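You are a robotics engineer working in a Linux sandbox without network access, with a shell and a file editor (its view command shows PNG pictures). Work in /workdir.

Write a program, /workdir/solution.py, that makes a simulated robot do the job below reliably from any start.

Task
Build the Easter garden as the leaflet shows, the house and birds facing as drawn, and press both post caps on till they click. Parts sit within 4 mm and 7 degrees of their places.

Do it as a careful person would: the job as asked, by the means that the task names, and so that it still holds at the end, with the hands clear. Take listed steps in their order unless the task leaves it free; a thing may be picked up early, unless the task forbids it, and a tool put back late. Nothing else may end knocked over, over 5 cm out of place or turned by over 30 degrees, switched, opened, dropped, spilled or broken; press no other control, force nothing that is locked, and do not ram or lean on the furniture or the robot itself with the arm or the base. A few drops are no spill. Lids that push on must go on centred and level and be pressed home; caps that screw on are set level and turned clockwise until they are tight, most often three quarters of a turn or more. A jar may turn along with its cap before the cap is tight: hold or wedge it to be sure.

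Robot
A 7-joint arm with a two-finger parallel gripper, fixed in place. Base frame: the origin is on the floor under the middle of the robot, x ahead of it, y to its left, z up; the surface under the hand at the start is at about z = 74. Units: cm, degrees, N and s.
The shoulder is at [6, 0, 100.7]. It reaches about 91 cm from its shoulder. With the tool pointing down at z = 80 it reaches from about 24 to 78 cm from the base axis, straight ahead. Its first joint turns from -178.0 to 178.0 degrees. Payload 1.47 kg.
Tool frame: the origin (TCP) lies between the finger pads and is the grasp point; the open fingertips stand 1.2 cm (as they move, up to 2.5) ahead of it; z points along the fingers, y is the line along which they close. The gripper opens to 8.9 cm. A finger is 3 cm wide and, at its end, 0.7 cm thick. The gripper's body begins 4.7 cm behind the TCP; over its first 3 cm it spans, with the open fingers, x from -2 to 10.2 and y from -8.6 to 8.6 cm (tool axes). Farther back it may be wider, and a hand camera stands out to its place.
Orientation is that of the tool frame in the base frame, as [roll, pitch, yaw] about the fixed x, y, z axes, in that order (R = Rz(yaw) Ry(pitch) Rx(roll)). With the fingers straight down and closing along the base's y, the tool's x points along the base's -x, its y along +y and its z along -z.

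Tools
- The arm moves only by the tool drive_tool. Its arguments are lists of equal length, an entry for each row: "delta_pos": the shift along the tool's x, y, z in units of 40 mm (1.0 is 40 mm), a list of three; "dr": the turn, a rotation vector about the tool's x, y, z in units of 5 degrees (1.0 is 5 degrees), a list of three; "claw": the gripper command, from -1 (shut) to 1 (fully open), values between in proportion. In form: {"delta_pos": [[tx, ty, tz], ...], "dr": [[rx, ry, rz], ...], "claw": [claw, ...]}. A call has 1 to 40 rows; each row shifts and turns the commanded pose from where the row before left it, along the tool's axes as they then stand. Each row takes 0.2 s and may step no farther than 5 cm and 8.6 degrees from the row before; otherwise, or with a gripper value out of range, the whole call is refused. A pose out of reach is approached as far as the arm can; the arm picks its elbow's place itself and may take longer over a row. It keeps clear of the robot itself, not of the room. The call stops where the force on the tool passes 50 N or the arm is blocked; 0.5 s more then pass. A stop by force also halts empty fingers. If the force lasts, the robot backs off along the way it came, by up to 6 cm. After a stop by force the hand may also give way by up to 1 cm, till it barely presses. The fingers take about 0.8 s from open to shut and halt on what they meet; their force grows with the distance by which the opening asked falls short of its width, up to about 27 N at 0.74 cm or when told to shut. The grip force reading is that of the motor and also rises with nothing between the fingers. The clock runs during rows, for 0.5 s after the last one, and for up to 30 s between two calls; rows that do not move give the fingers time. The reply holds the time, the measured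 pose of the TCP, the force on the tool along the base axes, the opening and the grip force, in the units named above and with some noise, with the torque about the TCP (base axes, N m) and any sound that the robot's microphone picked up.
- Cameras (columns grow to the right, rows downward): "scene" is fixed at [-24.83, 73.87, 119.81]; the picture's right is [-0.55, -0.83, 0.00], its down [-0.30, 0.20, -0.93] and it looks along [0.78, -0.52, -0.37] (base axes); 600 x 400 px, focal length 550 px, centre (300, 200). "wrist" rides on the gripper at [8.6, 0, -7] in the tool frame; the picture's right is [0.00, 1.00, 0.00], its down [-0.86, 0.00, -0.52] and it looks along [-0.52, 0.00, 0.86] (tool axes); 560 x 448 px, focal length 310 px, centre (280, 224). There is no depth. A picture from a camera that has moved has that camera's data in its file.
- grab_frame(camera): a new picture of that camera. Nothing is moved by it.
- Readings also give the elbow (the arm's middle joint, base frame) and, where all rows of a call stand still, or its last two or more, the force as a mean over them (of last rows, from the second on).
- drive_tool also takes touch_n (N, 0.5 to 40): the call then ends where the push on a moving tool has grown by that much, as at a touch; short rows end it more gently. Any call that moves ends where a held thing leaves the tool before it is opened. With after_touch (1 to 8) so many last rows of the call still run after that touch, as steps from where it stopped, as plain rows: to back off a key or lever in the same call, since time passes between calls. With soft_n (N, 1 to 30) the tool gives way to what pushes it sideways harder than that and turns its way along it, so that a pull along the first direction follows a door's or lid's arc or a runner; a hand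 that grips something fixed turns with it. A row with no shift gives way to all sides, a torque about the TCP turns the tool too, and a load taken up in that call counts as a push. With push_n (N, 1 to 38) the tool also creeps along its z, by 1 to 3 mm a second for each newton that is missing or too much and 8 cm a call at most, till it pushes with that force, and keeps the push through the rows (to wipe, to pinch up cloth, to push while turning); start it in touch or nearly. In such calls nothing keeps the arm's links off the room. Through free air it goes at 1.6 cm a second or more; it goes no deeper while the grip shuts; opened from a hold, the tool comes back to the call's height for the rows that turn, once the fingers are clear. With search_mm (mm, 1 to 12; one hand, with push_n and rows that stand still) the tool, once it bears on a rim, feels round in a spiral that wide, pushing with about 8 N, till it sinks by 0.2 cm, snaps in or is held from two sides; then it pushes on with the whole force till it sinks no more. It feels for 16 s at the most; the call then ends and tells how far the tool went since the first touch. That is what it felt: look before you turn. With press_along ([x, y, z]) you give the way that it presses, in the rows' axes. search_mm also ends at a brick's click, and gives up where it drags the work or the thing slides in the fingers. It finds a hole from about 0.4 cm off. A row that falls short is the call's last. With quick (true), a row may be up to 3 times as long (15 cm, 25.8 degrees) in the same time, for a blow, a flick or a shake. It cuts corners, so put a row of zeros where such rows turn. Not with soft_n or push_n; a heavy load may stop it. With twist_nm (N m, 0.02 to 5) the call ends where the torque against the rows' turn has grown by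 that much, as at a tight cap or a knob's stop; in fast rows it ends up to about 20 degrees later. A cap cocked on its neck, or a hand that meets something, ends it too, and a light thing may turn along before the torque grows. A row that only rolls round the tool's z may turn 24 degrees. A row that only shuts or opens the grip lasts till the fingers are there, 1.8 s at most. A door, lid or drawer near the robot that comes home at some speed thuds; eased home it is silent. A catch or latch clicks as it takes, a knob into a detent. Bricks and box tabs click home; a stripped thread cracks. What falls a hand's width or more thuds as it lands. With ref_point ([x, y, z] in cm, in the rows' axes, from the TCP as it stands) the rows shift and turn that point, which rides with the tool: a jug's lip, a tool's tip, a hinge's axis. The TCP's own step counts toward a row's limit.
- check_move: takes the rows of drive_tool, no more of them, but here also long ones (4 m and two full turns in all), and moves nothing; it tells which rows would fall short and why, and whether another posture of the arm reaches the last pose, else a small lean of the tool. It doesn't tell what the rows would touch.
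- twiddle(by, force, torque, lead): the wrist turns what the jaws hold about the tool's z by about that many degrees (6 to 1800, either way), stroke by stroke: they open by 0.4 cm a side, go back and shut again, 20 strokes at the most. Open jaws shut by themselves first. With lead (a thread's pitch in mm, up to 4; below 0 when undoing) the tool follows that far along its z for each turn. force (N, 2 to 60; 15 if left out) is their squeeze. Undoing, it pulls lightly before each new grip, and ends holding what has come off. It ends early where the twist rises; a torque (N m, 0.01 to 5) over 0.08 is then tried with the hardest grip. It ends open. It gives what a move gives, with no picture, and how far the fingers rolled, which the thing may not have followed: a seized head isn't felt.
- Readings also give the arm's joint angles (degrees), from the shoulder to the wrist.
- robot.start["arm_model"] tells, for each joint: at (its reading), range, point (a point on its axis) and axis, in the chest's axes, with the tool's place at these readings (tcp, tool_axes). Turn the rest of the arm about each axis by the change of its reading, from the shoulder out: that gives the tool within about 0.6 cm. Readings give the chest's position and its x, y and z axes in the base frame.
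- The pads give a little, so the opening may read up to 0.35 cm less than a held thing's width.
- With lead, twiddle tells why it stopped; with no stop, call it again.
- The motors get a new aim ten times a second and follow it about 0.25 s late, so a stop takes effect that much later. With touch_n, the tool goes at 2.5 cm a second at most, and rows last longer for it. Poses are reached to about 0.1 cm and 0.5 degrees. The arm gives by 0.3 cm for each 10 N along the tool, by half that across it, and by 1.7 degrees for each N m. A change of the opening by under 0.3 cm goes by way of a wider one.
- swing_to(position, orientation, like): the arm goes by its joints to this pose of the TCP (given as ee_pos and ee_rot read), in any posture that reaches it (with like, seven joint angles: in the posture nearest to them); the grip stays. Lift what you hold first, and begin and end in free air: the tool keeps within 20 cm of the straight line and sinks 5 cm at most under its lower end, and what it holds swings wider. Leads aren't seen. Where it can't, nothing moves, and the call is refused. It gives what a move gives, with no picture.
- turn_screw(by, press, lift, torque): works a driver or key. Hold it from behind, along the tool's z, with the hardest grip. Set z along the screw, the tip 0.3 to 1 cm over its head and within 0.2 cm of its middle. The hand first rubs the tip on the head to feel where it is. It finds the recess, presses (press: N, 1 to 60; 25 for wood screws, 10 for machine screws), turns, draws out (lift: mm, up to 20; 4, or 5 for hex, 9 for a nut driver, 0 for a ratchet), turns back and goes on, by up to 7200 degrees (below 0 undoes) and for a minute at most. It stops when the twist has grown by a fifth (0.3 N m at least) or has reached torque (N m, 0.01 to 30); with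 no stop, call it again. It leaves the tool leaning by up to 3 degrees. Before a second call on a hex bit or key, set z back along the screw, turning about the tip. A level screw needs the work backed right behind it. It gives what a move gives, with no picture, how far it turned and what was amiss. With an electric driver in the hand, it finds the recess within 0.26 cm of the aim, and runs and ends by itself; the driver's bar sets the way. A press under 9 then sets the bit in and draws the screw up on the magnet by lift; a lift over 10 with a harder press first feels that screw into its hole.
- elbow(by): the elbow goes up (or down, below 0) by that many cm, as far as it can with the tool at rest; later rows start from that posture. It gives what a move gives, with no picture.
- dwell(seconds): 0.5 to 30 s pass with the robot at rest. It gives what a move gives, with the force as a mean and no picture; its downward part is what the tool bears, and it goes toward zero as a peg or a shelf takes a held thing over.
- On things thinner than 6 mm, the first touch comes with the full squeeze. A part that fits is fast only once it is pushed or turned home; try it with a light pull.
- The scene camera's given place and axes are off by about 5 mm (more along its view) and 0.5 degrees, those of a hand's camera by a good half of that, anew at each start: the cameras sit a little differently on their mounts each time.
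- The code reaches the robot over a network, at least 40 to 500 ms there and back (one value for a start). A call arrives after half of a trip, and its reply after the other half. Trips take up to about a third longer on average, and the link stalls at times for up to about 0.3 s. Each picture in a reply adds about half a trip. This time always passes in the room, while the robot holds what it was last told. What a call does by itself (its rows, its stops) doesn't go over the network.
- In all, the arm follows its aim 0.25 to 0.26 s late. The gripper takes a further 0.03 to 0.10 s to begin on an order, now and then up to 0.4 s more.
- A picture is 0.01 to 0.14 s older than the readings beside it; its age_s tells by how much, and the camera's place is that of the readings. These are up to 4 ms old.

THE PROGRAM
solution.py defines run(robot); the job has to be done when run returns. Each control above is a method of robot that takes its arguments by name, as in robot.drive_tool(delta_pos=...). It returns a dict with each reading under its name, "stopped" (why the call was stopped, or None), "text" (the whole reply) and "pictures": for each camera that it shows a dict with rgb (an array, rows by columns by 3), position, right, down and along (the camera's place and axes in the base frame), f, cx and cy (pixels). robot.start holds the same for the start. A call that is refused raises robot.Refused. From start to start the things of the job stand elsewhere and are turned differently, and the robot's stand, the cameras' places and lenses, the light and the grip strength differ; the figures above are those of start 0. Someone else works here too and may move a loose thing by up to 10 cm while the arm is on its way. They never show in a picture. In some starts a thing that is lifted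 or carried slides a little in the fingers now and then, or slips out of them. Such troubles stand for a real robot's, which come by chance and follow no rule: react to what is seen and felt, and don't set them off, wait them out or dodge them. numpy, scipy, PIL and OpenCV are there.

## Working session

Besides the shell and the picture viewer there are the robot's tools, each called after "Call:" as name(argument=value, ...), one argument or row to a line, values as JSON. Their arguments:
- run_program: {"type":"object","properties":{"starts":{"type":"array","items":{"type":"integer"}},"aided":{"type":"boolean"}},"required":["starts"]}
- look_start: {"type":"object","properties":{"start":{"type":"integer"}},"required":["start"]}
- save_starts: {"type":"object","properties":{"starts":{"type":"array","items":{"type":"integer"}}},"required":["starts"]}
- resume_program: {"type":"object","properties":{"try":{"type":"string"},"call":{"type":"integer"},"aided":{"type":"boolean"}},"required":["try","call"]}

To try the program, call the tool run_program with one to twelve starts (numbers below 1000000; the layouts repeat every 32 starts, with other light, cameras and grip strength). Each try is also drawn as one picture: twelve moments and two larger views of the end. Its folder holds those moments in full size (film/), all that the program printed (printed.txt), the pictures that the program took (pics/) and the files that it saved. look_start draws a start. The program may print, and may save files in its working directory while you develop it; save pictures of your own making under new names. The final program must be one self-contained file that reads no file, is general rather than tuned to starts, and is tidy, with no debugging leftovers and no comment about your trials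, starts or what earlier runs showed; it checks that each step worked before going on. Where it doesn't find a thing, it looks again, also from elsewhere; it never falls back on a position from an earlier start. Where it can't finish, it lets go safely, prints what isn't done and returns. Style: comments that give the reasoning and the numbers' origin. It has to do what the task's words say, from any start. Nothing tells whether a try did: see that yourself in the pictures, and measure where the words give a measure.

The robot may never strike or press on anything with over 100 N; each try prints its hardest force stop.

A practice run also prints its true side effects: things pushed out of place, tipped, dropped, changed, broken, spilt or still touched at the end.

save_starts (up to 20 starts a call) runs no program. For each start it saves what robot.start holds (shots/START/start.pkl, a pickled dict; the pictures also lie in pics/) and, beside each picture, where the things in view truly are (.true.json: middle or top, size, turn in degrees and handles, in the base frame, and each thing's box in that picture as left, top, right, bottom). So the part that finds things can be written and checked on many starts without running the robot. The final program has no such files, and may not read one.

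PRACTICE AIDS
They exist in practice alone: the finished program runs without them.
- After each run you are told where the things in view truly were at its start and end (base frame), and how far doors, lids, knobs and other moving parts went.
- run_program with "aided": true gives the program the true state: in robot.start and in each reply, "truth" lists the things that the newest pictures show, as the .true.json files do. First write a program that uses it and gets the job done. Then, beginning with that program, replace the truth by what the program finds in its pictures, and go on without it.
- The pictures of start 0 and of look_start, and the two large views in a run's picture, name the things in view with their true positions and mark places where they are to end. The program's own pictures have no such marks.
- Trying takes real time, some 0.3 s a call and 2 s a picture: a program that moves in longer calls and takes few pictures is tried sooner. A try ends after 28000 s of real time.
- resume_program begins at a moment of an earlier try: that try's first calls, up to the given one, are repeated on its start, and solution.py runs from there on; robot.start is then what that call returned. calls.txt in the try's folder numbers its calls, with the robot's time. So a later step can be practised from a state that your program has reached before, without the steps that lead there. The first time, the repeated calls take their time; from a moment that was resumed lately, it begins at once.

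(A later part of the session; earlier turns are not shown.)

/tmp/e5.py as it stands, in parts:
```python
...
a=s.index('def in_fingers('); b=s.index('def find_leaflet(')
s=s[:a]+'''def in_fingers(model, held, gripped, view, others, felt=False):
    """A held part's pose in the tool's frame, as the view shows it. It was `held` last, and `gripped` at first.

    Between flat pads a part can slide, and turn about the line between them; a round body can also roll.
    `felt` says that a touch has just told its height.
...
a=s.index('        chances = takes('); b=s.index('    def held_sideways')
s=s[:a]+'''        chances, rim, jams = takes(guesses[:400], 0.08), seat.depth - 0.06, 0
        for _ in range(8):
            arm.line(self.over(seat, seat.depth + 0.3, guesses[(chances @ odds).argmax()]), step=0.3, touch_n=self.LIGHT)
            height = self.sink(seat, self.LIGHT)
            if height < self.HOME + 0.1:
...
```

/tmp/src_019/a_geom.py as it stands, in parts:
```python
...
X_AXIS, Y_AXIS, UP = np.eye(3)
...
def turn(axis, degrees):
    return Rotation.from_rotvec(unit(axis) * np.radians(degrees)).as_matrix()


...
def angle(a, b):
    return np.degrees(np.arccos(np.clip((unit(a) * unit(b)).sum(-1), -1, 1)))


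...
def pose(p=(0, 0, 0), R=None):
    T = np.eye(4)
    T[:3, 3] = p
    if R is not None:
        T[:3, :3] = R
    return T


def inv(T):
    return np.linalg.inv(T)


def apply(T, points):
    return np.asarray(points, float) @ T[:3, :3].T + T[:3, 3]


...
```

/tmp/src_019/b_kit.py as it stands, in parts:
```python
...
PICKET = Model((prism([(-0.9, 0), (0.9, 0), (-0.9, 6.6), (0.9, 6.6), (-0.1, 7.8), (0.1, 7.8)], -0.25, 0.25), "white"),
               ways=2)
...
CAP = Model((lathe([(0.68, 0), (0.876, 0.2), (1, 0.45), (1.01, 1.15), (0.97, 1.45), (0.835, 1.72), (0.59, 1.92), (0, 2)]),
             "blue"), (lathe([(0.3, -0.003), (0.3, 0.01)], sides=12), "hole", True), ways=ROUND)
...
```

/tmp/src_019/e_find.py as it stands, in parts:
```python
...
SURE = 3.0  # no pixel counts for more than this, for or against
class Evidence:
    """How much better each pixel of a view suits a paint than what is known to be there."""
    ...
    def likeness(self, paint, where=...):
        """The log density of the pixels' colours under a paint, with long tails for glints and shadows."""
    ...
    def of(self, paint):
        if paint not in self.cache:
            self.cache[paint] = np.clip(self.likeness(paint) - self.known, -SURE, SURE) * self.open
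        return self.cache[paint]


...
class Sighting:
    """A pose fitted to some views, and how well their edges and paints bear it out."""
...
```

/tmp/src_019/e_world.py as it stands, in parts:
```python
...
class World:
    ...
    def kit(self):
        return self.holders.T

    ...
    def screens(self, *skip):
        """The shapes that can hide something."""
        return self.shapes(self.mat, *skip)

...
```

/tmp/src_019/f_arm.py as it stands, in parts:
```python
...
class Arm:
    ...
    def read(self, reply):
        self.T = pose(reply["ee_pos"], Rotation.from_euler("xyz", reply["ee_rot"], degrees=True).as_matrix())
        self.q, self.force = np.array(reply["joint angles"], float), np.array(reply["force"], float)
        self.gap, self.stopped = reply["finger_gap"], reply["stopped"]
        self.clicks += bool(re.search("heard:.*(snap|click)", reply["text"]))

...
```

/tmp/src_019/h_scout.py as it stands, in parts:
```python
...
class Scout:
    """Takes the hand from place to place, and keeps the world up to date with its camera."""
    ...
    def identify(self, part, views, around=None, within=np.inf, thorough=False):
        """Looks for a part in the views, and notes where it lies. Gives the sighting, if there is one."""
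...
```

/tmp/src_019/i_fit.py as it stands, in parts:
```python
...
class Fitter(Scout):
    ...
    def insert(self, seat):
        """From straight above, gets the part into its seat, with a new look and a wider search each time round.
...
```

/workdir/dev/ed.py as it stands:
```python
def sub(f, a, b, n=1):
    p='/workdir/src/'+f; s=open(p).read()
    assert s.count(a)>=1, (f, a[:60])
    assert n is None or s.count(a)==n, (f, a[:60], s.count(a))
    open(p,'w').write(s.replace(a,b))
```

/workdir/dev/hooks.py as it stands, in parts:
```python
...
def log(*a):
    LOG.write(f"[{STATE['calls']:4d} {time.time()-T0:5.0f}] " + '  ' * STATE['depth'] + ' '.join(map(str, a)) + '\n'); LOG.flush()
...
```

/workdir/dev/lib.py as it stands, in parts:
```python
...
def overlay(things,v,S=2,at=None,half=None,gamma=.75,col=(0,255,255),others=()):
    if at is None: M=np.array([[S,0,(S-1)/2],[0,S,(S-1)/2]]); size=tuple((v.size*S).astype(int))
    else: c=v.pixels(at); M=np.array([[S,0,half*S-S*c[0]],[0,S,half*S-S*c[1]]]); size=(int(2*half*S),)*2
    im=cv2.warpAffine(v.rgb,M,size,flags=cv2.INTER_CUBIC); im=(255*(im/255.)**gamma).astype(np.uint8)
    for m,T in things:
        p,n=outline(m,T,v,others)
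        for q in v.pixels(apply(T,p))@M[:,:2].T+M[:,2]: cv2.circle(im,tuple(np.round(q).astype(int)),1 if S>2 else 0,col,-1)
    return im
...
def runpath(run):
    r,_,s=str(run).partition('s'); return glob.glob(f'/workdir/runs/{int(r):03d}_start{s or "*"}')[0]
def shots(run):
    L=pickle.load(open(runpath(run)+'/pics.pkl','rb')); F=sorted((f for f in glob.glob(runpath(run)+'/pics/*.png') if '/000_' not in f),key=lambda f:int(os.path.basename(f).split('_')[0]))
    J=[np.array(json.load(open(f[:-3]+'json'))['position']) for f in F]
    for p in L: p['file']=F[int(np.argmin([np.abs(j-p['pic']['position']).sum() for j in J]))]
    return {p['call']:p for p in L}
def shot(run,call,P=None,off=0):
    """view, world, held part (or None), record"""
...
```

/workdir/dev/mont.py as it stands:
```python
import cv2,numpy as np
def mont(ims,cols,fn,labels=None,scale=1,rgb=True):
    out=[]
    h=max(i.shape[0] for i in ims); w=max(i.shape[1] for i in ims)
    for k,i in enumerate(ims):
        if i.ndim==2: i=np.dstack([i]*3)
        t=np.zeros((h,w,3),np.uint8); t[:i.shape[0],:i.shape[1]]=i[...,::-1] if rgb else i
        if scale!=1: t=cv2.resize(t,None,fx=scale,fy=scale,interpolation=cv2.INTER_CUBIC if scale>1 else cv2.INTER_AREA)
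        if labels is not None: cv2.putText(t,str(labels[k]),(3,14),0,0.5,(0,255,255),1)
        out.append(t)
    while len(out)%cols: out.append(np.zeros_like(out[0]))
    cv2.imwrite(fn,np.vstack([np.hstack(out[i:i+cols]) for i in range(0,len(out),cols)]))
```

View /workdir/v/a.png

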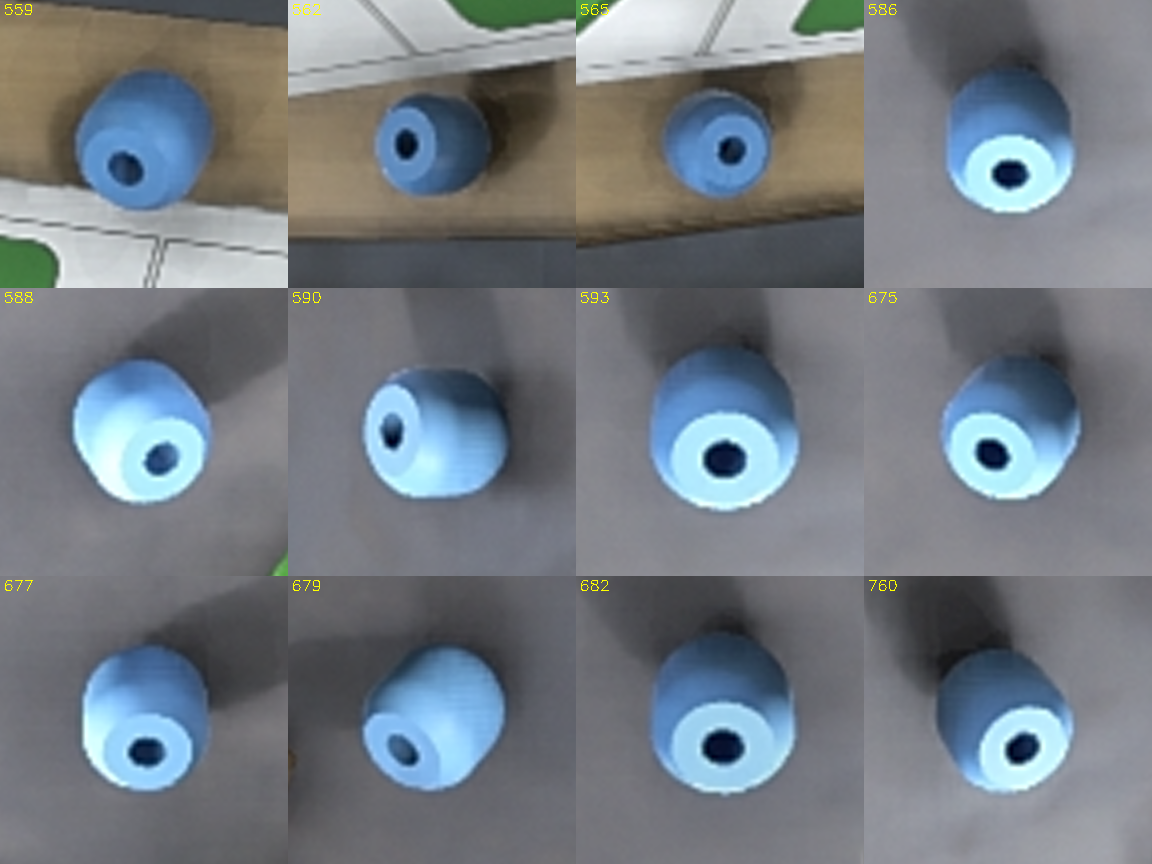

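```bash
cd /workdir/dev; cat > t52.py <<'E'
from lib import *
run='19s2'; P=shots(run); ims=[]
for calls,at in (((559,562,565),(5.1,27.9,.5)),((586,588,590),(-15.08,3.09,1.1)),((675,677,679),(-15,3.2,1.1))):
    S=[shot(run,k,P) for k in calls]; W=S[-1][1]; part=min((p for p in W.parts if p.model is CAP),key=lambda p:np.linalg.norm(apply(inv(W.kit),p.T[:3,3])-at))
    E=[Evidence(s[0],W,[part]) for s in S]; others=W.screens(part)
    for R in (np.eye(3),turn(X_AXIS,180)):
        T=W.kit@pose(np.array(at)-R@CAP.middle,R); s=Sighting(CAP,T,E,others)
        print(apply(inv(W.kit)@s.T,CAP.middle),angle(s.T[:3,2],UP).round(),f'{s.support:.2f} {s.paint:.2f} {s.area:.1f} {s.merit:.1f}')
        ims+=[overlay([(CAP,s.T)],S[k][0],4,apply(W.kit,at),36,gamma=.9,col=(255,0,0)) for k in (0,2)]
    j=Scout.__new__(Scout); j.world=W; j.rng=np.random.default_rng(0); part.T=None
    s=j.identify(part,[s[0] for s in S],apply(W.kit,at),12,True); print('  ->',angle(s.T[:3,2],UP).round(),s.merit)
mont(ims,4,'../v/a.png')
E
python3 t52.py; grep -h "identify -> cap.*tilt 0 " ../runs/01[6-9]*/log.txt | cut -c20-90 | head -8; sed -n '/^def outline/,/^def calibrate/p' ../src/d_vision.py
```

```text
[ 5.098 27.884  0.6  ] 3.0 1.00 2.05 10.5 52.8
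[ 5.098 27.893  0.452] 180.0 0.98 1.91 10.5 51.1
  -> 0.0 52.33524993510267
[-15.077   3.093   1.183] 2.0 0.97 1.08 11.8 47.3
[-15.079   3.101   1.043] 180.0 0.98 0.94 11.9 46.1
  -> 0.0 46.8179720796356
[-15.007   3.223   1.199] 2.0 0.98 1.80 11.8 55.9
[-15.008   3.232   1.049] 179.0 0.97 1.65 12.0 54.4
  -> 0.0 55.87368724500094
tify -> cap [-16.52   4.91   0.95] tilt 0 yaw 68 sup 0.97 paint 2.4 are
tify -> cap [-30.14  -4.28   1.11] tilt 0 yaw 137 sup 1.00 paint 2.6 ar
tify -> cap [-14.62  -4.41   0.99] tilt 0 yaw 115 sup 0.92 paint 2.4 ar
tify -> cap [-34.69  27.04   0.35] tilt 0 yaw -67 sup 0.95 paint 1.2 ar
tify -> cap [-14.57  -4.4    1.05] tilt 0 yaw 116 sup 0.99 paint 2.4 ar
tify -> cap [-34.67  27.     0.4 ] tilt 0 yaw -170 sup 0.93 paint 1.8 a
tify -> cap [-37.45  15.61   0.91] tilt 0 yaw -128 sup 0.95 paint 2.5 a
tify -> cap [-25.61  -5.5    0.98] tilt 0 yaw 131 sup 0.96 paint 2.6 ar
def outline(model, T, view, others=(), footed=False):
    """Points of the model where the picture should show an edge, and that edge's normals in the picture.

    They lie 2.5 px apart. Where the foot matters most (`footed`), its edges get four times as many,
    and the top, where a tulip's petals leave the model's outline, gets none.
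    """
    origin = apply(inv(T), view.T[:3, 3])
    facing = (model.sides * (origin - model.edges[:, :1])).sum(-1) > 0
    crease = facing.all(1) & model.sharp
    chosen = (facing[:, 0] != facing[:, 1]) | crease
    edges, crease = model.edges[chosen], crease[chosen]
    along = np.diff(view.pixels(apply(T, edges)), axis=1)[:, 0]
    length = np.linalg.norm(along, axis=1)
    spacing = np.where(footed & (edges[..., 2].max(1) < PEG + 0.03), 0.6, 2.5)
    count = np.where(length < 0.5, 0, np.clip(length / spacing, 1, 60)).astype(int)
    edge = np.repeat(np.arange(len(edges)), count)
    share = (np.arange(len(edge)) - (np.cumsum(count) - count)[edge] + 0.5) / count[edge]
    points = edges[edge, 0] + share[:, None] * (edges[edge, 1] - edges[edge, 0])
    pixels = view.pixels(apply(T, points))
    keep = view.shows(pixels) & ~(footed & (points[:, 2] > 6.3))
    keep[keep] = ~hidden([(model, T), *others], view.T[:3, 3], apply(T, points[keep]))
    points, pixels, edge = points[keep], pixels[keep], edge[keep]
    normals = unit(along[edge])[:, ::-1] * [1, -1]
    left, right = (cast(model.solids, origin, view.rays(pixels + side * normals) @ T[:3, :3])[1] for side in (1.2, -1.2))
    keep = (model.paints[left] != model.paints[right]) | (crease[edge] & (left == right) & (left >= 0))
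    return points[keep], normals[keep]


def nearest_edges(view, pixels, normals, reach):
    """How far along its normal from each pixel an edge lies, and how plain it is (0 to 1)."""
    t = np.arange(-reach - 1, reach + 1.01, 0.25)
    line = pixels[:, None] + t[:, None] * normals[:, None]
    image, across = view.rgb.astype(np.float32), normals[:, None, ::-1] * [1, -1]
    profile = sum(cv2.remap(image, np.float32(line + side * across), None, cv2.INTER_CUBIC) for side in (-1, 0, 1)) / 3
    slope, t = np.linalg.norm(profile[:, 4:] - profile[:, :-4], axis=2), t[3:-3]
    before, middle, after = slope[:, :-2], slope[:, 1:-1], slope[:, 2:]
    merit = ((middle >= before) & (middle > after)) * np.minimum(middle, 40) * np.exp(-0.5 * (t / (0.6 * reach)) ** 2)
    merit *= cv2.remap(view.heeded, np.float32(line[:, 3:-3]), None, cv2.INTER_NEAREST)
    best = np.arange(len(merit)), merit.argmax(1)
    a, b, c = before[best], middle[best], after[best]
    found = merit[best] > 0
    # The grain makes slopes of about 4 levels a pixel; from 19 on an edge counts in full.
    return t[best[1]] + found * 0.125 * (a - c) / np.minimum(a - 2 * b + c, -1e-6), found * np.clip((b - 4) / 15, 0, 1)


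def match(model, T, views, reach, others=(), footed=False):
    """For each view: the outline's points and normals, the pixels of the edges found, and their weights."""
    matches = []
    for view in views:
        points, normals = outline(model, T, view, others, footed)
        if len(points):
            pixels = view.pixels(apply(T, points))
            offset, weight = nearest_edges(view, pixels, normals, reach)
            matches.append((view, points, normals, pixels + offset[:, None] * normals, weight))
    return matches


def misses(T, view, points, normals, pixels):
    return ((view.pixels(apply(T, points)) - pixels) * normals).sum(1)


def near(T0, about, shift, degrees, axes=np.eye(3)):
    """A prior: the pose is T0, give or take so much along and about each of the axes (columns)."""
    spread = np.r_[np.broadcast_to(shift, 3), np.radians(np.broadcast_to(degrees, 3))]
    return lambda T: (difference(T, T0, about).reshape(2, 3) @ axes).ravel() / spread


def fit(model, T, views, prior, reaches=(4, 2.5, 1.5), others=(), footed=False):
    """The pose near T whose outline lies on the pictures' edges, and the share of the outline that does."""
    noise = 1.0  # px; neighbouring samples err together, so each counts less than its own scatter says
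    for reach in reaches:
        matches = match(model, T, views, reach, others, footed)
        for _ in range(4):
            about = apply(T, model.middle)
            errors = [prior(T)]
            slopes = [np.array([prior(nudged(T, 1e-4 * step, about)) - errors[0] for step in np.eye(6)]).T / 1e-4]
            for view, points, normals, pixels, weight in matches:
                miss, world = misses(T, view, points, normals, pixels), apply(T, points)
                seen = apply(inv(view.T), world)
                pull = np.c_[normals, -(normals * seen[:, :2]).sum(1) / seen[:, 2]] * (view.f / seen[:, 2:]) @ view.T[:3, :3].T
                weight = np.sqrt(weight / (1 + (miss / (reach / 4)) ** 2)) / noise
                errors.append(weight * miss)
                slopes.append(weight[:, None] * np.c_[pull, np.cross(world - about, pull)])
            J = np.vstack(slopes)
            T = nudged(T, -np.linalg.solve(J.T @ J + np.eye(6), J.T @ np.concatenate(errors)), about)
    slack = 1.4 if footed else 0.9  # px; a held part is so near that the model's own errors show
    on_edge = [np.minimum(1, 2 * m[4]) * (np.abs(misses(T, *m[:4])) < slack) for m in matches]
    return T, np.concatenate(on_edge).mean() if matches else 0.0


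def calibrate(plate, views, others=()):
```

```bash
cd /workdir/dev; grep -n "class Solid" -A26 ../src/a_geom.py; cat > /tmp/e5.py <<'E'
import sys; sys.path.insert(0,'/workdir/dev')
from ed import sub
sub('e_find.py','''        if paint not in self.cache:
            self.cache[paint] = np.clip(self.likeness(paint) - self.known, -SURE, SURE) * self.open
''','''        if paint == "hole" and paint not in self.cache:  # darker than all around it; small, but it alone tells a cap's ends apart
            depth = cv2.morphologyEx(self.brightness, cv2.MORPH_BLACKHAT, np.ones((21, 21), np.uint8))
            self.cache[paint] = 4 * np.clip(10 * (depth - 0.3), -SURE, SURE) * self.open
        if paint not in self.cache:
            self.cache[paint] = np.clip(self.likeness(paint) - self.known, -SURE, SURE) * self.open
''')
E
python3 /tmp/e5.py; python3 t52.py; cat > t53.py <<'E'
"""all cap locate sets: best against flipped"""
from lib import *
import re
ims=[];lab=[]
for run in sys.argv[1:]:
    P=shots(run); ks=sorted(P)
    for m in re.finditer(r'\[ *(\d+) +\d+\]   identify -> cap \[(.*?)\] tilt (\d+)',open(runpath(run)+'/log.txt').read()):
        c=int(m[1]); at=np.array(m[2].split(),float)
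        if c<60: continue
        calls=[k for k in ks if c-8<=k<=c][-3:]; S=[shot(run,k,P) for k in calls]; W=S[-1][1]
        part=min((p for p in W.parts if p.model is CAP and p.T is not None),key=lambda p:np.linalg.norm(apply(inv(W.kit),p.T[:3,3])-at))
        E=[Evidence(s[0],W,[part]) for s in S]; others=W.screens(part)
        j=Scout.__new__(Scout); j.world=W; j.rng=np.random.default_rng(0)
        s=j.identify(part,[s[0] for s in S],apply(W.kit,at),12,True)
        f=Sighting(CAP,s.T@pose((0,0,2),turn(X_AXIS,180)),E,others); t=angle(s.T[:3,2],UP)
        print(run,c,'was',m[3],'now',t.round(),f'{s.merit:.1f} flipped {f.merit:.1f} z {apply(inv(W.kit)@s.T,CAP.middle)[2]:.2f}',flush=True)
        if 20<t<160: ims+=[overlay([(CAP,s.T)],x[0],3,apply(W.kit,at),30,gamma=.9,col=(255,0,0)) for x in S]; lab+=[f'{run} {k}' for k in calls]
if ims: mont(ims,6,'../v/a.png',lab)
E
OMP_NUM_THREADS=1 python3 t53.py 19s2 19s1 18s0 18s4 17s6 17s9 16s7
```

```text
83:class Solid:
84-    """The convex hull of some points, in one paint. A mark is only paint and has no bulk."""
85-
86-    def __init__(self, points, paint, mark=False):
87-        self.points = np.asarray(points, float)
88-        self.paint, self.mark = paint, mark
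89-        hull = ConvexHull(self.points)
90-        self.triangles, self.normals = hull.simplices, hull.equations[:, :3]
91-        self.planes = np.unique(hull.equations.round(5), axis=0).astype(np.float32)
92-        self.middle = (self.points.min(0) + self.points.max(0)) / 2
93-        self.radius = np.linalg.norm(self.points - self.middle, axis=1).max()
94-        face, corner = np.nonzero(hull.neighbors > np.arange(len(hull.neighbors))[:, None])
95-        sides = np.stack([self.normals[face], self.normals[hull.neighbors[face, corner]]], 1)
96-        ends = np.stack([hull.simplices[face, (corner + k) % 3] for k in (1, 2)], 1)
97-        bend = angle(sides[:, 0], sides[:, 1])
98-        self.ends, self.sides, self.sharp = ends[bend > 0.5], sides[bend > 0.5], bend[bend > 0.5] > 50
99-
100-    def distance(self, points):
101-        """Signed distance; beyond an edge or corner it reads too small, which is the safe side."""
102-        return (points.astype(np.float32) @ self.planes[:, :3].T + self.planes[:, 3]).max(-1)
103-
104-    def hit(self, origin, rays):
105-        """How far along each unit ray the solid begins (inf where it is missed)."""
106-        depth = np.full(len(rays), np.inf)
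107-        to = self.middle - origin
108-        near = np.nonzero(to @ to - (rays @ to) ** 2 < self.radius ** 2)[0]
109-        if len(near):
[ 5.098 27.884  0.6  ] 3.0 1.00 2.05 10.5 52.8
[ 5.098 27.893  0.452] 180.0 0.98 2.72 10.5 59.6
  -> 180.0 59.696618559316065
[-15.077   3.093   1.183] 2.0 0.97 1.08 11.8 47.3
[-15.079   3.101   1.043] 180.0 0.98 1.62 11.9 54.2
  -> 180.0 54.44949429378147
[-15.007   3.223   1.199] 2.0 0.98 1.80 11.8 55.9
[-15.008   3.232   1.049] 179.0 0.97 2.38 12.0 63.1
  -> 179.0 63.16538914309577
19s2 504 was 0 now 0.0 45.2 flipped 28.1 z 1.06
19s2 534 was 84 now 90.0 62.0 flipped 56.0 z 0.36
19s2 565 was 0 now 180.0 59.7 flipped 52.4 z 0.45
19s2 590 was 0 now 180.0 54.4 flipped 46.7 z 1.04
19s2 679 was 0 now 179.0 63.2 flipped 55.9 z 1.05
19s2 764 was 0 now 180.0 56.3 flipped 48.4 z 1.02
19s2 849 was 0 now 179.0 55.0 flipped 49.1 z 1.06
19s2 938 was 0 now 180.0 55.1 flipped 47.5 z 1.04
19s1 406 was 0 now 0.0 58.1 flipped 39.9 z 0.38
19s1 435 was 0 now 0.0 60.9 flipped 45.3 z 0.97
19s1 461 was 0 now 0.0 42.9 flipped 22.5 z 2.98
18s0 302 was 0 now 0.0 65.2 flipped 46.1 z 0.94
18s0 332 was 0 now 0.0 57.5 flipped 40.1 z 0.34
18s4 281 was 0 now 0.0 58.4 flipped 40.6 z 0.97
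18s4 291 was 0 now 0.0 66.9 flipped 52.5 z 1.04
18s4 297 was 0 now 0.0 56.4 flipped 43.0 z 1.02
18s4 331 was 4 now 0.0 55.8 flipped 43.1 z 1.09
17s6 252 was 0 now 0.0 65.5 flipped 45.5 z 0.99
17s6 281 was 0 now 0.0 65.3 flipped 46.0 z 0.96
17s9 268 was 0 now 1.0 60.6 flipped 41.3 z 0.98
17s9 297 was 0 now 0.0 62.1 flipped 42.4 z 1.12
16s7 307 was 0 now 0.0 62.6 flipped 45.0 z 1.05
16s7 336 was 0 now 0.0 53.7 flipped 34.8 z 0.40
```

View /workdir/v/a.png

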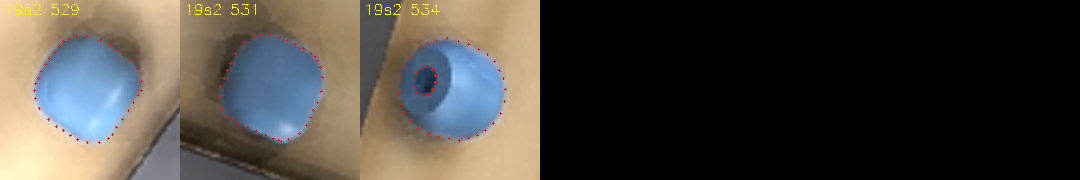

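```bash
cd /workdir; awk '/==== 3 picket move 1/,/==== 4 picket/' runs/019_start2/log.txt | grep -vE "TOUCH" | cut -c1-210 | head -50; python3 -W ignore dev/sumlog.py 19s1 | cut -c1-300
```

```text
[ 181   289] work_on ==== 3 picket move 1
[ 181   289]   search picket
[ 188   296]     identify -> picket [-13.22  14.3    2.32] tilt 90 yaw 0 sup 0.80 paint 2.4 area 38.9 merit 185.6
[ 194   303]   identify -> picket [-13.24  14.02   2.28] tilt 90 yaw 0 sup 0.83 paint 2.6 area 40.4 merit 206.1
[ 194   303]   identify -> cap NONE
[ 194   303]   search cap
[ 200   311]     identify -> cap [-25.2    2.85   1.01] tilt 0 yaw 92 sup 0.97 paint 1.8 area 11.8 merit 54.9
[ 200   319]   plan -> ROUGH to mat [-17.97   7.37   0.76] tilt 90 yaw 30 cost 2.5 risk 2.5 w 1.80 open 2.6 lean 0/0 cam [-0.  1. -0.] [-0.5  0.9 -0. ] tcp [-0.    2.38  5.64]
[ 203   325]     last_look -> [-0.01 -0.02  0.  ]
[ 207   330]   pick -> gap 1.8 of 1.800011157989502 off [0.05 0.   0.  ]
[ 215   341] work_on ==== 3 picket move 2
[ 222   350]   identify -> picket [-15.86   3.85   0.28] tilt 90 yaw -150 sup 0.96 paint 2.4 area 41.3 merit 218.4
[ 222   357]   plan -> to holders [-20.5  14.    0.1] tilt 0 yaw 0 cost 20.5 risk 11.5 w 1.80 open 2.6 lean 20/70 cam [ 0.5 -0.8 -0.3] [0.  0.3 0.9] tcp [ 0.   -2.79  5.18]
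[ 225   363]     last_look -> [ 0. -0.  0.]
[ 229   367]   pick -> gap 1.82 of 1.8 off [0.03 0.   0.06]
[ 235   376]   regard -> True foot moved [0.02 0.02 0.02] turn(tool) [ 0.2  0.1 -0.3] spin 0.3
[ 238   381]     regard -> True foot moved [-0.    0.01 -0.01] turn(tool) [ 0.1 -0.2 -0.3] spin 0.2
[ 241   393]     sink -> aim [-0.  0.] 0.0 hover [-0.05 -0.03  1.53] end [ 0.   -0.07  0.08] -0.2 F [-0.3 -0.2  0.7]
[ 245   397] work_on ==== 3 picket move 3
[ 245   398]   plan -> to plate [-5.08 20.61  0.79] tilt 0 yaw 0 cost 0.0 risk 0.0 w 0.50 open 1.3 lean 0/0 cam [-1.  0. -0.] [-1. -0.  0.] tcp [0.   0.   5.27]
[ 252   404]       SETBACK in last_look it isn't where it was
[ 252   404]     SETBACK in pick it isn't where it was
[ 252   404] work_on ==== 3 picket move 4
[ 261   413]   identify -> picket [-20.45  14.25   4.63] tilt 3 yaw -179 sup 0.75 paint 1.7 area 23.1 merit 92.1
[ 261   415]   plan -> to plate [-5.07 20.61  0.79] tilt 0 yaw 180 cost 0.0 risk 0.0 w 0.50 open 1.3 lean 3/0 cam [-1. -0. -0.] [-1.  0. -0.] tcp [0.   0.   6.67]
[ 265   419]       SETBACK in last_look it isn't where it was
[ 265   419]     SETBACK in pick it isn't where it was
[ 265   419] work_on ==== 3 picket move 5
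[ 273   427]   identify -> picket [-20.47  14.24   4.49] tilt 3 yaw 180 sup 0.80 paint 1.8 area 22.2 merit 94.4
[ 273   429]   plan -> to plate [-5.07 20.61  0.79] tilt 0 yaw 180 cost 0.0 risk 0.0 w 0.50 open 1.3 lean 3/0 cam [-1.  0. -0.] [-1.  0.  0.] tcp [-0.    0.    6.67]
[ 277   433]     last_look -> [-0.   -0.    0.01]
[ 281   438]   pick -> gap 0.47 of 0.5 off [-0.03  0.    0.06]
[ 285   443]   regard -> True foot moved [ 0.11 -0.02  0.09] turn(tool) [ 0.   0.1 -0. ] spin 0.0
[ 288   448]     regard -> True foot moved [ 0.06 -0.    0.02] turn(tool) [0.  0.4 0. ] spin -0.0
[ 290   454]     sink -> aim [-0.05  0.03] -0.1 hover [-0.05  0.03  1.6 ] end [-0.04  0.    1.6 ] -0.1 F [-0.8 -0.5  0.1]
[ 292   456]     regard -> True foot moved [-0.01  0.   -0.  ] turn(tool) [ 0. -0.  0.] spin -0.0
[ 294   460]     sink -> aim [0.   0.01] -0.0 hover [ 0.05 -0.02  1.49] end [ 0.07 -0.06  1.18] -0.1 F [-0.5  0.   0.4]
[ 296   464]     sink -> aim [-0.05  0.02] -0.0 hover [-0.03  0.02  1.54] end [-0.1   0.02  1.21] 0.2 F [0.5 0.1 0.7]
[ 299   471]     sink -> aim [0.03 0.05] -0.0 hover [0.03 0.11 1.55] end [0.11 0.07 1.15] 0.2 F [-0.7  0.7  0. ]
[ 301   478]       . 10.0 F [-2.1, 1.6, 7.5] gap 0.47 foot [ 0.13  0.02 -0.  ] 0.2 |  | 
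[ 301   478]     sink -> HARD aim [0.11 0.07] 0.2 hover [0.11 0.07 1.15] end [ 0.13  0.02 -0.  ] 0.2 F [-2.1  1.6  7.5]
[ 302   480]   . F [-1.4, 2.5, 1.4] gap 0.47  |  | 
[ 306   483]   standing -> picket 0.01 n1 [ 0.   -0.02  0.01] turn 0.5
[ 306   483] work_on ==== 4 picket move 0
## 19s1

23/48s 0 post#0 [plate c0.0 w1.60 l0/0] recover holding
35/68s 0 post#1 search post [mat c16.4 w1.60 l0/16]r
66/107s 0 post#2 [plate c9.1 w1.60 l30/60]rr. standing -> post 0.25 n1 [-0.01 -0
102/160s 1 post#0 [plate c0.0 w1.60 l0/0]rr.
126/192s 2 picket#0 [plate c0.0 w0.50 l0/0] R(0.30,-0.01,-0.30;4,s-0) replan nowr. R(-0.13,-0.00,-0.07;-1,s-0).
155/237s 3 picket#0 [plate c0.0 w0.50 l0/0] <165:thud> recover holding
166/251s 3 picket#1 search picket [mat c27.8 w1.80 l10/10]r
199/296s 3 picket#2 [plate c16.8 w1.80 l50/40] R(-0.13,-0.05,-0.10;-0,s-0)r.
229/347s 4 picket#0 [plate c0.0 w0.50 l0/0]rr.
254/392s 5 picket#0 [plate c0.0 w0.50 l0/0]rr.
279/426s 6 picket#0 [plate c0.0 w0.50 l0/0]rr.
301/461s 7 picket#0 [plate c0.0 w0.50 l0/0] <313:thud> recover holding
314/474s 7 picket#1 search picket [mat c30.6 w1.80 l10/28]r
345/531s 7 picket#2 [plate c17.1 w1.80 l40/50]rr..
376/587s 8 rail#0 [plate c1.1 w1.70 l0/0] R(-0.03,-0.04,0.15;-0,s0)r.
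398/627s 9 cap#0 [plate c2.4 w2.02 l10/10]rr.
428/676s 10 cap#0 [plate c1.4 w2.02 l0/0] <446:thud> recover holding
447/702s 10 cap#1 search cap identify -> hen NONE search hen [plate c1.5 w2.02 l0/0] R(0.17,-0.03,0.35;2,s-0) replan nowr.
492/754s 11 house#0 [plate c0.4 w4.80 l20/15] recover holding
512/779s 11 house#1 search house [mat c8.6 w4.80 l20/70] R(-0.37,-0.03,0.20;-0,s-0) replan now
546/842s 11 house#2 [plate c0.0 w4.80 l0/0] R(-0.13,-0.01,-0.06;-1,s0)r. R(0.05,0.00,0.13;-0,s0).^.^..^.^.^..^r.^.^.^.^.^.^ !!insert it didn't go in recover holdingr
650/1036s 11 house#3 [mat c9.4 w4.80 l10/10]r
681/1097s 11 house#4 [plate c5.3 w4.80 l60/30]rr.
722/1154s 12 roof#0 [plate c0.3 w4.80 l0/0]rr.
755/1204s 13 red tulip#0 [mat c13.6 w0.60 l0/4]r
786/1274s 13 red tulip#1 [plate c4.2 w2.15 l50/32] R(0.13,-0.07,-0.01;1,s-0)r.
817/1327s 14 pink tulip#0 identify -> egg NONE search egg [mat c16.2 w2.15 l10/11]r
850/1401s 14 pink tulip#1 [plate c4.3 w2.15 l50/33]rrrr recover holdingr
886/1453s 14 pink tulip#2 [plate c4.3 w2.15 l50/33]rrrrr.
924/1512s 15 purple tulip#0 [plate c8.2 w2.15 l50/39] <941:thud> recover holding
942/1560s 15 purple tulip#1 search purple tulip [plate c4.9 w2.15 l50/33] refrr.
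979/1625s 16 hen#0 [plate c0.6 w2.60 l0/0]r R(0.20,-0.00,0.04;4,s-0)....^..
1031/1734s 17 chick#0 [holders c8.5 w2.90 l20/20]r R(0.15,-0.00,-0.07;4,s-1)...^
1068/1840s 17 chick#1 [plate c2.0 w2.90 l20/19]rr..
1106/1918s 18 chick#0 [plate c2.4 w2.90 l20/20] recover holding
1133/1958s 18 chick#1 search chick [plate c2.4 w2.90 l20/20]rr...
1184/2056s 19 egg#0 [plate c1.5 w2.60 l20/20]rr... inspect all
end 2175s
```

```bash
cd /workdir/dev; cat > t54.py <<'E'
from lib import *
run='19s2'; P=shots(run); ims=[];lab=[]
for k in P:
    if 246<=k<=277:
        v,W,_,_=shot(run,k,P); part=min((p for p in W.parts if p.model is PICKET and p.T is not None),key=lambda p:np.linalg.norm(apply(inv(W.kit),p.T[:3,3])-(-20.5,14,0)))
        print(k,apply(inv(W.kit),part.T[:3,3]))
        ims.append(overlay([(PICKET,part.T)],v,2,apply(part.T,PICKET.middle),80,gamma=1,col=(255,0,0))); lab.append(str(k))
mont(ims,5,'../v/a.png',lab)
E
python3 t54.py
```

```text
252 [-20.488  13.916   0.175]
256 [-20.488  13.916   0.175]
258 [-20.488  13.916   0.175]
261 [-20.488  13.916   0.175]
265 [-20.452  14.026   0.738]
268 [-20.452  14.026   0.738]
270 [-20.452  14.026   0.738]
273 [-20.452  14.026   0.738]
277 [-20.458  14.009   0.601]
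```

View /workdir/v/a.png

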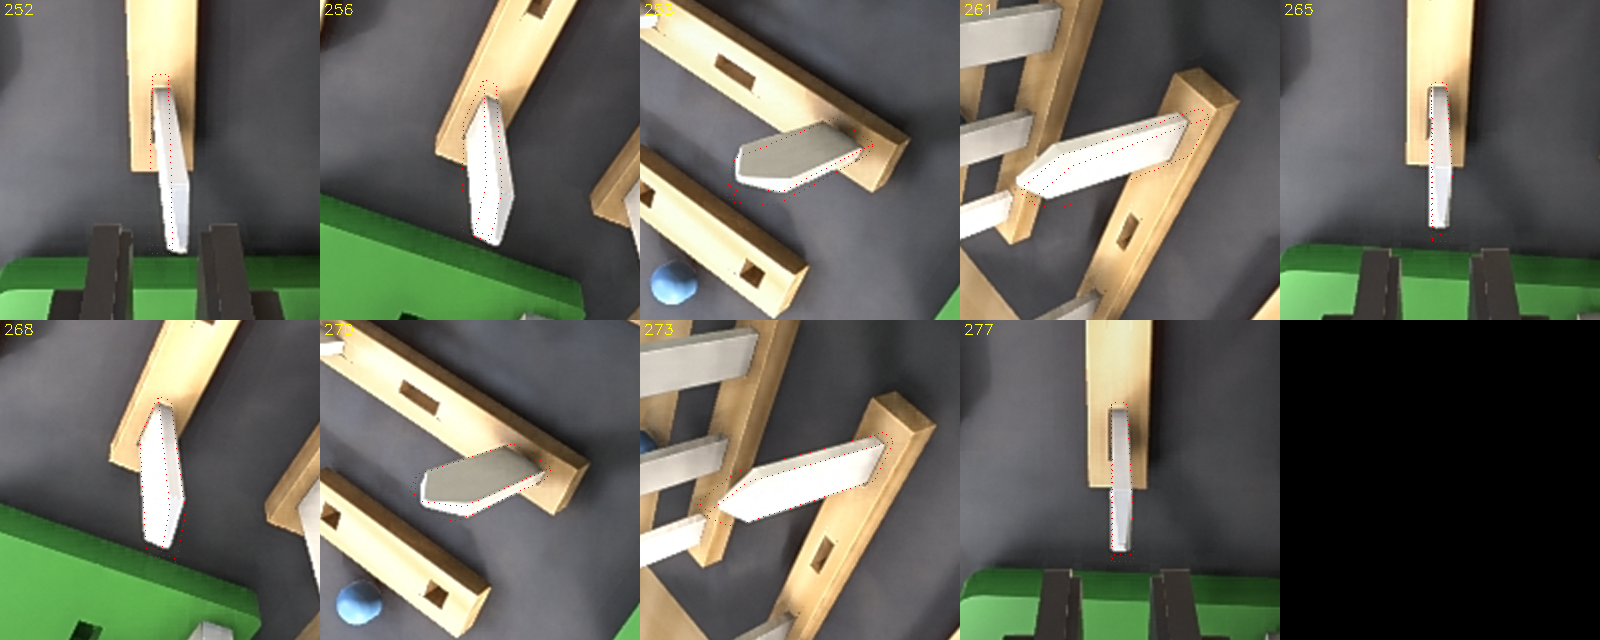

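```bash
cd /workdir; awk '/==== 14 pink tulip move 1/,/==== 14 pink tulip move 2/' runs/019_start1/log.txt | grep -vE "TOUCH" | cut -c1-190 | head -14; awk '/==== 11 house move 1/,/==== 12/' runs/019_start1/log.txt | grep -vE "TOUCH| \. " | cut -c1-170 | awk 'NR<26 || /====|identify|plan|standing/'
```

```text
[ 850  1401] work_on ==== 14 pink tulip move 1
[ 857  1407]   identify -> pink tulip [-0.98  0.9   0.78] tilt 83 yaw 76 sup 0.89 paint 2.2 area 23.9 merit 117.3
[ 857  1408]   plan -> to plate [ 8.08 16.17  0.79] tilt 0 yaw 60 cost 4.3 risk 3.0 w 2.15 open 3.0 lean 50/33 cam [ 0.6 -0.1  0.8] [ 0.8 -0.1 -0.5] tcp [ 0.75 -1.63  7.11]
[ 860  1413]     last_look -> [0.01 0.01 0.  ]
[ 864  1418]   pick -> gap 2.07 of 2.15 off [0.01 0.   0.03]
[ 870  1425]   regard -> True foot moved [-0.   -0.02  0.03] turn(tool) [ 0.1 -0.3 -0.1] spin 0.0
[ 872  1429]   regard -> True foot moved [-0.03 -0.01  0.05] turn(tool) [ 0.1 -0.6 -0.1] spin 0.0
[ 874  1433]   regard -> True foot moved [ 0.04  0.01 -0.06] turn(tool) [-0.3  0.8  0.2] spin 0.0
[ 876  1437]   regard -> True foot moved [-0.01 -0.    0.  ] turn(tool) [-0.1 -0.1 -0. ] spin 0.1
[ 876  1437]   recover holding
[ 879  1444]     regard -> True foot moved [-0.02 -0.02  0.03] turn(tool) [ 0.1 -0.3 -0.1] spin 0.1
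[ 886  1453] work_on ==== 14 pink tulip move 2
[ 512   779] work_on ==== 11 house move 1
[ 512   779]   search house
[ 520   786]     identify -> house [-5.48  8.84  3.98] tilt 90 yaw -6 sup 0.97 paint 1.5 area 103.8 merit 454.0
[ 526   794]   identify -> house [-5.46  8.85  3.98] tilt 90 yaw -6 sup 0.90 paint 1.8 area 110.2 merit 497.2
[ 526   812]   plan -> to mat [-1.  1.  0.] tilt 0 yaw -120 cost 8.6 risk 0.1 w 4.80 open 5.6 lean 20/70 cam [-0.1 -0.9 -0.3] [-0.3  0.2  0.9] tcp [0.   0.85 4.91]
[ 529   822]     last_look -> [ 0.   -0.01 -0.01]
[ 533   826]   pick -> gap 4.79 of 4.8 off [0.02 0.   0.  ]
[ 539   834]   regard -> True foot moved [-0.37 -0.03  0.2 ] turn(tool) [-0.2 -0.3  0.4] spin -0.3
[ 539   834]   replan now
[ 546   842] work_on ==== 11 house move 2
[ 554   850]   identify -> house [-0.9   0.96  3.37] tilt 0 yaw -119 sup 0.90 paint 2.4 area 98.5 merit 500.3
[ 554   851]   plan -> to plate [-9.26 15.14  0.92] tilt 0 yaw 0 cost 0.0 risk 0.0 w 4.80 open 5.6 lean 0/0 cam [ 0.9 -0.5  0. ] [-0.  1. -0.] tcp [0.  0.  4.3]
[ 558   856]     last_look -> [ 0.   -0.   -0.01]
[ 562   861]   pick -> gap 4.79 of 4.8 off [-0.05  0.   -0.01]
[ 568   869]     track -> plate True [-0.07 -0.03] -0.07
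[ 568   869]   regard -> True foot moved [-0.13 -0.01 -0.06] turn(tool) [-0.1 -0.7 -0. ] spin 0.0
[ 572   874]     regard -> True foot moved [ 0.02 -0.01  0.03] turn(tool) [0.  0.3 0.1] spin -0.1
[ 574   879]     sink -> aim [ 0.03 -0.01] 0.0 hover [ 0.03 -0.01  2.54] end [ 0.03 -0.01  2.54] 0.0 F [-0.2  0.4  0.5]
[ 576   882]     regard -> True foot moved [0.05 0.   0.13] turn(tool) [ 0.  -0.5 -0.3] spin 0.3
[ 579   888]     sink -> aim [-0. -0.] -0.0 hover [ 0.01 -0.07  1.41] end [-0.   -0.04  0.96] -0.2 F [0.3 0.3 1.1]
[ 580   892]     sink -> HARD aim [-0.   -0.04] -0.2 hover [-0.   -0.04  0.96] end [-0.01 -0.04  0.96] -0.2 F [-0.2  0.4  1.3]
[ 583   898]     sink -> aim [-0. -0.] -0.0 hover [-0.   -0.01  1.36] end [-0.01  0.02  0.96] 0.3 F [0.1 0.  0.7]
[ 584   901]     sink -> HARD aim [-0.01  0.02] 0.3 hover [-0.01  0.02  0.96] end [-0.01  0.01  0.95] 0.3 F [-0.2 -0.3  0.7]
[ 587   908]     sink -> aim [-0. -0.] -0.0 hover [0.01 0.08 1.38] end [-0.    0.1   0.98] -0.2 F [0.  0.1 1.1]
[ 590   915]     sink -> aim [ 0.01 -0.07] -0.0 hover [ 0.05 -0.05  1.42] end [-0.04 -0.09  0.95] 0.1 F [-0.4 -0.8  1.1]
[ 650  1036] work_on ==== 11 house move 3
[ 658  1046]   identify -> house [-3.04 -2.74  1.97] tilt 90 yaw -30 sup 0.87 paint 1.7 area 105.1 merit 447.0
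[ 664  1054]   identify -> house [-3.05 -2.73  1.96] tilt 90 yaw -29 sup 0.92 paint 2.5 area 109.6 merit 577.6
[ 664  1069]   plan -> to mat [-2.72  3.91  2.05] tilt 91 yaw 31 cost 9.4 risk 0.0 w 4.80 open 5.6 lean 10/10 cam [ 0.5  0.9 -0.2] [-0.5  0.8 -0.2] tcp [0.   0.89 4.44]
[ 681  1097] work_on ==== 11 house move 4
[ 688  1107]   identify -> house [-1.04  1.03  2.  ] tilt 90 yaw 31 sup 0.92 paint 2.2 area 106.7 merit 528.0
[ 688  1107]   plan -> to plate [-9.26 15.12  0.92] tilt 0 yaw 0 cost 5.3 risk 1.5 w 4.80 open 5.6 lean 60/30 cam [-0.3  0.4  0.9] [-0.   0.9 -0.5] tcp [0.   0.7  5.81]
[ 722  1154]   standing -> house -0.08 n1 [-0.04 -0.08 -0.08] turn 0.9
[ 722  1154] work_on ==== 12 roof move 0
```

```bash
cd /workdir; awk '/==== 15 purple tulip move 0/,/==== 16/' runs/019_start2/log.txt | grep -vE "TOUCH| \. " | cut -c14-150; cat dev/t42.py
```

```text
work_on ==== 15 purple tulip move 0
  identify -> purple tulip [38.81 22.07  0.5 ] tilt 77 yaw -80 sup 0.93 paint 2.4 area 23.6 merit 123.6
  plan -> to plate [11.43 16.22  0.81] tilt 0 yaw -45 cost 4.2 risk 2.5 w 2.15 open 3.0 lean 30/47 cam [ 0.9 -0.   0.5] [ 0.7  0.1 -0.7] 
    last_look -> [ 0.01  0.01 -0.01]
  pick -> gap 2.02 of 2.15 off [-0.   -0.    0.02]
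  regard -> True foot moved [-0.04 -0.03 -0.03] turn(tool) [ 0.1 -0.  -0.3] spin 0.1
    regard -> True foot moved [-0.04  0.02 -0.02] turn(tool) [-0.1 -0.1  0.2] spin -0.0
    sink -> aim [-0. -0.] 0.0 hover [ 0.1  -0.1   1.52] end [ 0.   -0.1   1.31] 0.1 F [-0.3  0.   1.3]
    sink -> aim [0.02 0.05] 0.0 hover [-0.01  0.08  1.46] end [0.01 0.06 1.31] 0.1 F [-0.3  0.1  0. ]
    sink -> aim [-0.04  0.  ] 0.0 hover [-0.03  0.02  1.49] end [ 0.01 -0.04  1.31] 0.1 F [-0.4 -0.4  0.3]
    sink -> aim [0.08 0.11] 0.0 hover [0.01 0.17 1.42] end [0.13 0.18 1.31] -0.4 F [-0.5 -0.3  0.4]
    sink -> aim [-0.11 -0.04] 0.0 hover [-0.26 -0.09  1.54] end [-0.19 -0.09  1.3 ] 0.1 F [-0.2  1.   0.7]
    sink -> aim [0.1  0.03] 0.0 hover [ 0.1  -0.06  1.43] end [ 0.12 -0.    1.31] 0.0 F [-0.5  0.3  0.2]
    sink -> aim [-0.08  0.05] 0.0 hover [-0.06  0.05  1.52] end [-0.06  0.07  1.3 ] 0.1 F [-0.5 -0.5  1.5]
    sink -> aim [-0.11 -0.16] 0.0 hover [-0.12 -0.07  1.53] end [-0.16 -0.18  1.32] 0.0 F [-0.4 -0.9  0.4]
    regard -> True foot moved [-0.38  0.07  0.31] turn(tool) [-0.5 -5.1  0.4] spin 0.0
    sink -> aim [0.   0.01] 0.0 hover [0.01 0.06 1.48] end [-0.05  0.11  1.31] -0.2 F [-0.5  0.1  0.8]
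    sink -> aim [ 0.   -0.05] 0.0 hover [ 0.08 -0.08  1.52] end [ 0.03 -0.05  1.3 ] -0.2 F [ 0.  -0.6  0.4]
    sink -> aim [0.1  0.09] 0.0 hover [0.11 0.07 1.49] end [0.1  0.04 1.33] 0.3 F [ 0.2 -0.1  0.5]
    sink -> aim [-0.1 -0.1] 0.0 hover [-0.07 -0.05  1.51] end [-0.05 -0.09  1.3 ] 0.2 F [-0.3  0.6  0. ]
    sink -> aim [0.12 0.17] 0.0 hover [0.12 0.21 1.52] end [0.1  0.24 1.31] -0.3 F [-0.1  0.1  1.6]
    sink -> aim [-0.13 -0.16] 0.0 hover [-0.17 -0.2   1.46] end [-0.17 -0.2   1.31] -0.3 F [-0.7  0.5  0.4]
    sink -> aim [0.19 0.12] 0.0 hover [0.26 0.06 1.44] end [0.28 0.13 1.31] 0.2 F [ 0.2 -0.2  0.2]
    sink -> aim [-0.13  0.01] 0.0 hover [-0.19 -0.03  1.52] end [-0.17 -0.04  1.32] 0.2 F [-0.3  0.8  1. ]
    regard -> True foot moved [0.01 0.03 0.02] turn(tool) [-0.3 -0.1  0.2] spin 0.0
    sink -> aim [-0. -0.] 0.0 hover [-0.03 -0.03  1.44] end [0.02 0.07 1.28] -0.2 F [-0.3 -0.5  1. ]
    sink -> aim [-0.09 -0.09] 0.0 hover [-0.13 -0.04  1.52] end [-0.09 -0.09  1.29] 0.2 F [-0.2  0.   1.3]
    sink -> aim [0.15 0.11] 0.0 hover [0.16 0.1  1.41] end [0.16 0.16 1.31] -0.2 F [-0.4 -0.6  0.3]
    sink -> aim [ 0.07 -0.12] 0.0 hover [ 0.1  -0.17  1.42] end [ 0.1  -0.15  1.3 ] -0.1 F [-0.1 -0.1  1.1]
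    sink -> aim [-0.16 -0.22] 0.0 hover [-0.18 -0.24  1.47] end [-0.11 -0.27  1.29] 0.3 F [0.2 1.4 0.6]
    sink -> aim [-0.14  0.08] 0.0 hover [-0.2   0.07  1.49] end [-0.18  0.18  1.29] -0.3 F [ 0.4 -0.1  0.8]
    sink -> aim [-0.24 -0.06] 0.0 hover [-0.25 -0.08  1.48] end [-0.28 -0.06  1.3 ] 0.2 F [0.1 0.6 0.9]
    sink -> aim [0.06 0.28] 0.0 hover [0.02 0.24 1.41] end [0.04 0.24 1.3 ] -0.3 F [ 0.2 -0.1  1.1]
    SETBACK in insert it didn't go in
  recover holding
    regard -> True foot moved [ 0.01 -0.02 -0.02] turn(tool) [ 0.   0.3 -0. ] spin -0.0
work_on ==== 15 purple tulip move 1
  identify -> purple tulip [1.22 1.44 0.78] tilt 83 yaw -87 sup 0.85 paint 2.5 area 24.0 merit 120.5
  identify -> cap NONE
  search cap
    identify -> cap [-15.11   3.11   1.15] tilt 19 yaw -105 sup 0.89 paint 1.8 area 11.4 merit 50.6
  plan -> to plate [11.44 16.24  0.81] tilt 0 yaw -75 cost 4.2 risk 3.0 w 2.15 open 3.0 lean 50/33 cam [0.6 0.  0.8] [ 0.8  0.1 -0.5] tcp
    last_look -> [-0.   -0.01  0.  ]
  pick -> gap 2.05 of 2.15 off [ 0.04  0.   -0.04]
  regard -> True foot moved [-0.06  0.   -0.  ] turn(tool) [-0.1 -0.3 -0. ] spin 0.1
    regard -> True foot moved [ 0.   -0.01 -0.01] turn(tool) [-0.   0.1  0. ] spin 0.0
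    sink -> aim [-0. -0.] -0.0 hover [-0.01  0.03  1.56] end [-0.01 -0.04  1.24] -0.2 F [-0.6  0.1  0. ]
    sink -> aim [0.02 0.07] -0.0 hover [-0.04  0.11  1.53] end [0.05 0.08 1.32] 0.3 F [-0.1  0.   1.1]
    sink -> aim [-0.02 -0.1 ] -0.0 hover [-0.07 -0.07  1.48] end [ 0.02 -0.06  0.14] -0.2 F [0.4 0.1 0.3]
  standing -> purple tulip -0.05 n1 [-0.1   0.1  -0.05] turn 2.1
work_on ==== 16 hen move 0
from lib import *
ims=[];lab=[]
for a in sys.argv[1:]:
    run,c=a.split(':'); P=shots(run); c=int(c); v,W,part,p=shot(run,c,P)
    ks=sorted(k for k in P if k<=c); first=c
    for k in ks[::-1]:
        if P[k]['snap'] and P[k]['snap']['part']==p['snap']['part']: first=k
        else: break
    H0=P[first]['snap']['held']
    H=in_fingers(part.model,p['held'],H0,v,W.screens())
    for h in (None,H0,H):
        T=p['T']@(H0 if h is None else h); at=apply(p['T']@H0,part.model.middle)
        S=float(os.environ.get('S',2.5)); ims.append(overlay([] if h is None else [(part.model,T)],v,S,at,int(200/S),gamma=.55)); lab.append(a)
mont(ims,3,'../v/a.png',lab)
```

```bash
cd /workdir/dev; grep -E "regard" ../runs/019_start2/log.txt | awk -F'[][ ]+' '$2>1335 && $2<1400 {print $2}' | tr '\n' ' '; cat > t55.py <<'E'
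from lib import *
# held pose before / after each regard, with hole overlay: run:call ...
ims=[];lab=[]
for a in sys.argv[1:]:
    run,c=a.split(':'); P=shots(run); c=int(c); v,W,part,p=shot(run,c,P); nxt=P[min(k for k in P if k>c)]['snap']['held']
    for h in (None,p['held'],nxt):
        at=apply(p['T']@p['held'],part.model.middle*float(os.environ.get('M',.7)))
        S=float(os.environ.get('S',3)); ims.append(overlay([] if h is None else [(part.model,p['T']@h)],v,S,at,int(200/S),gamma=.55)); lab.append(a)
mont(ims,3,'../v/a.png',lab)
E
grep -E "regard" ../runs/019_start1/log.txt | awk -F'[][ ]+' '$2>560 && $2<650 {print $2}' | tr '\n' ' '
```

```text
1349 1352 1370 1388 568 572 576 610 643 
```

```bash
cd /workdir/dev; python3 t55.py 19s2:1352 19s2:1370 19s1:572 19s1:576 && echo ok
```

```text
ok
```

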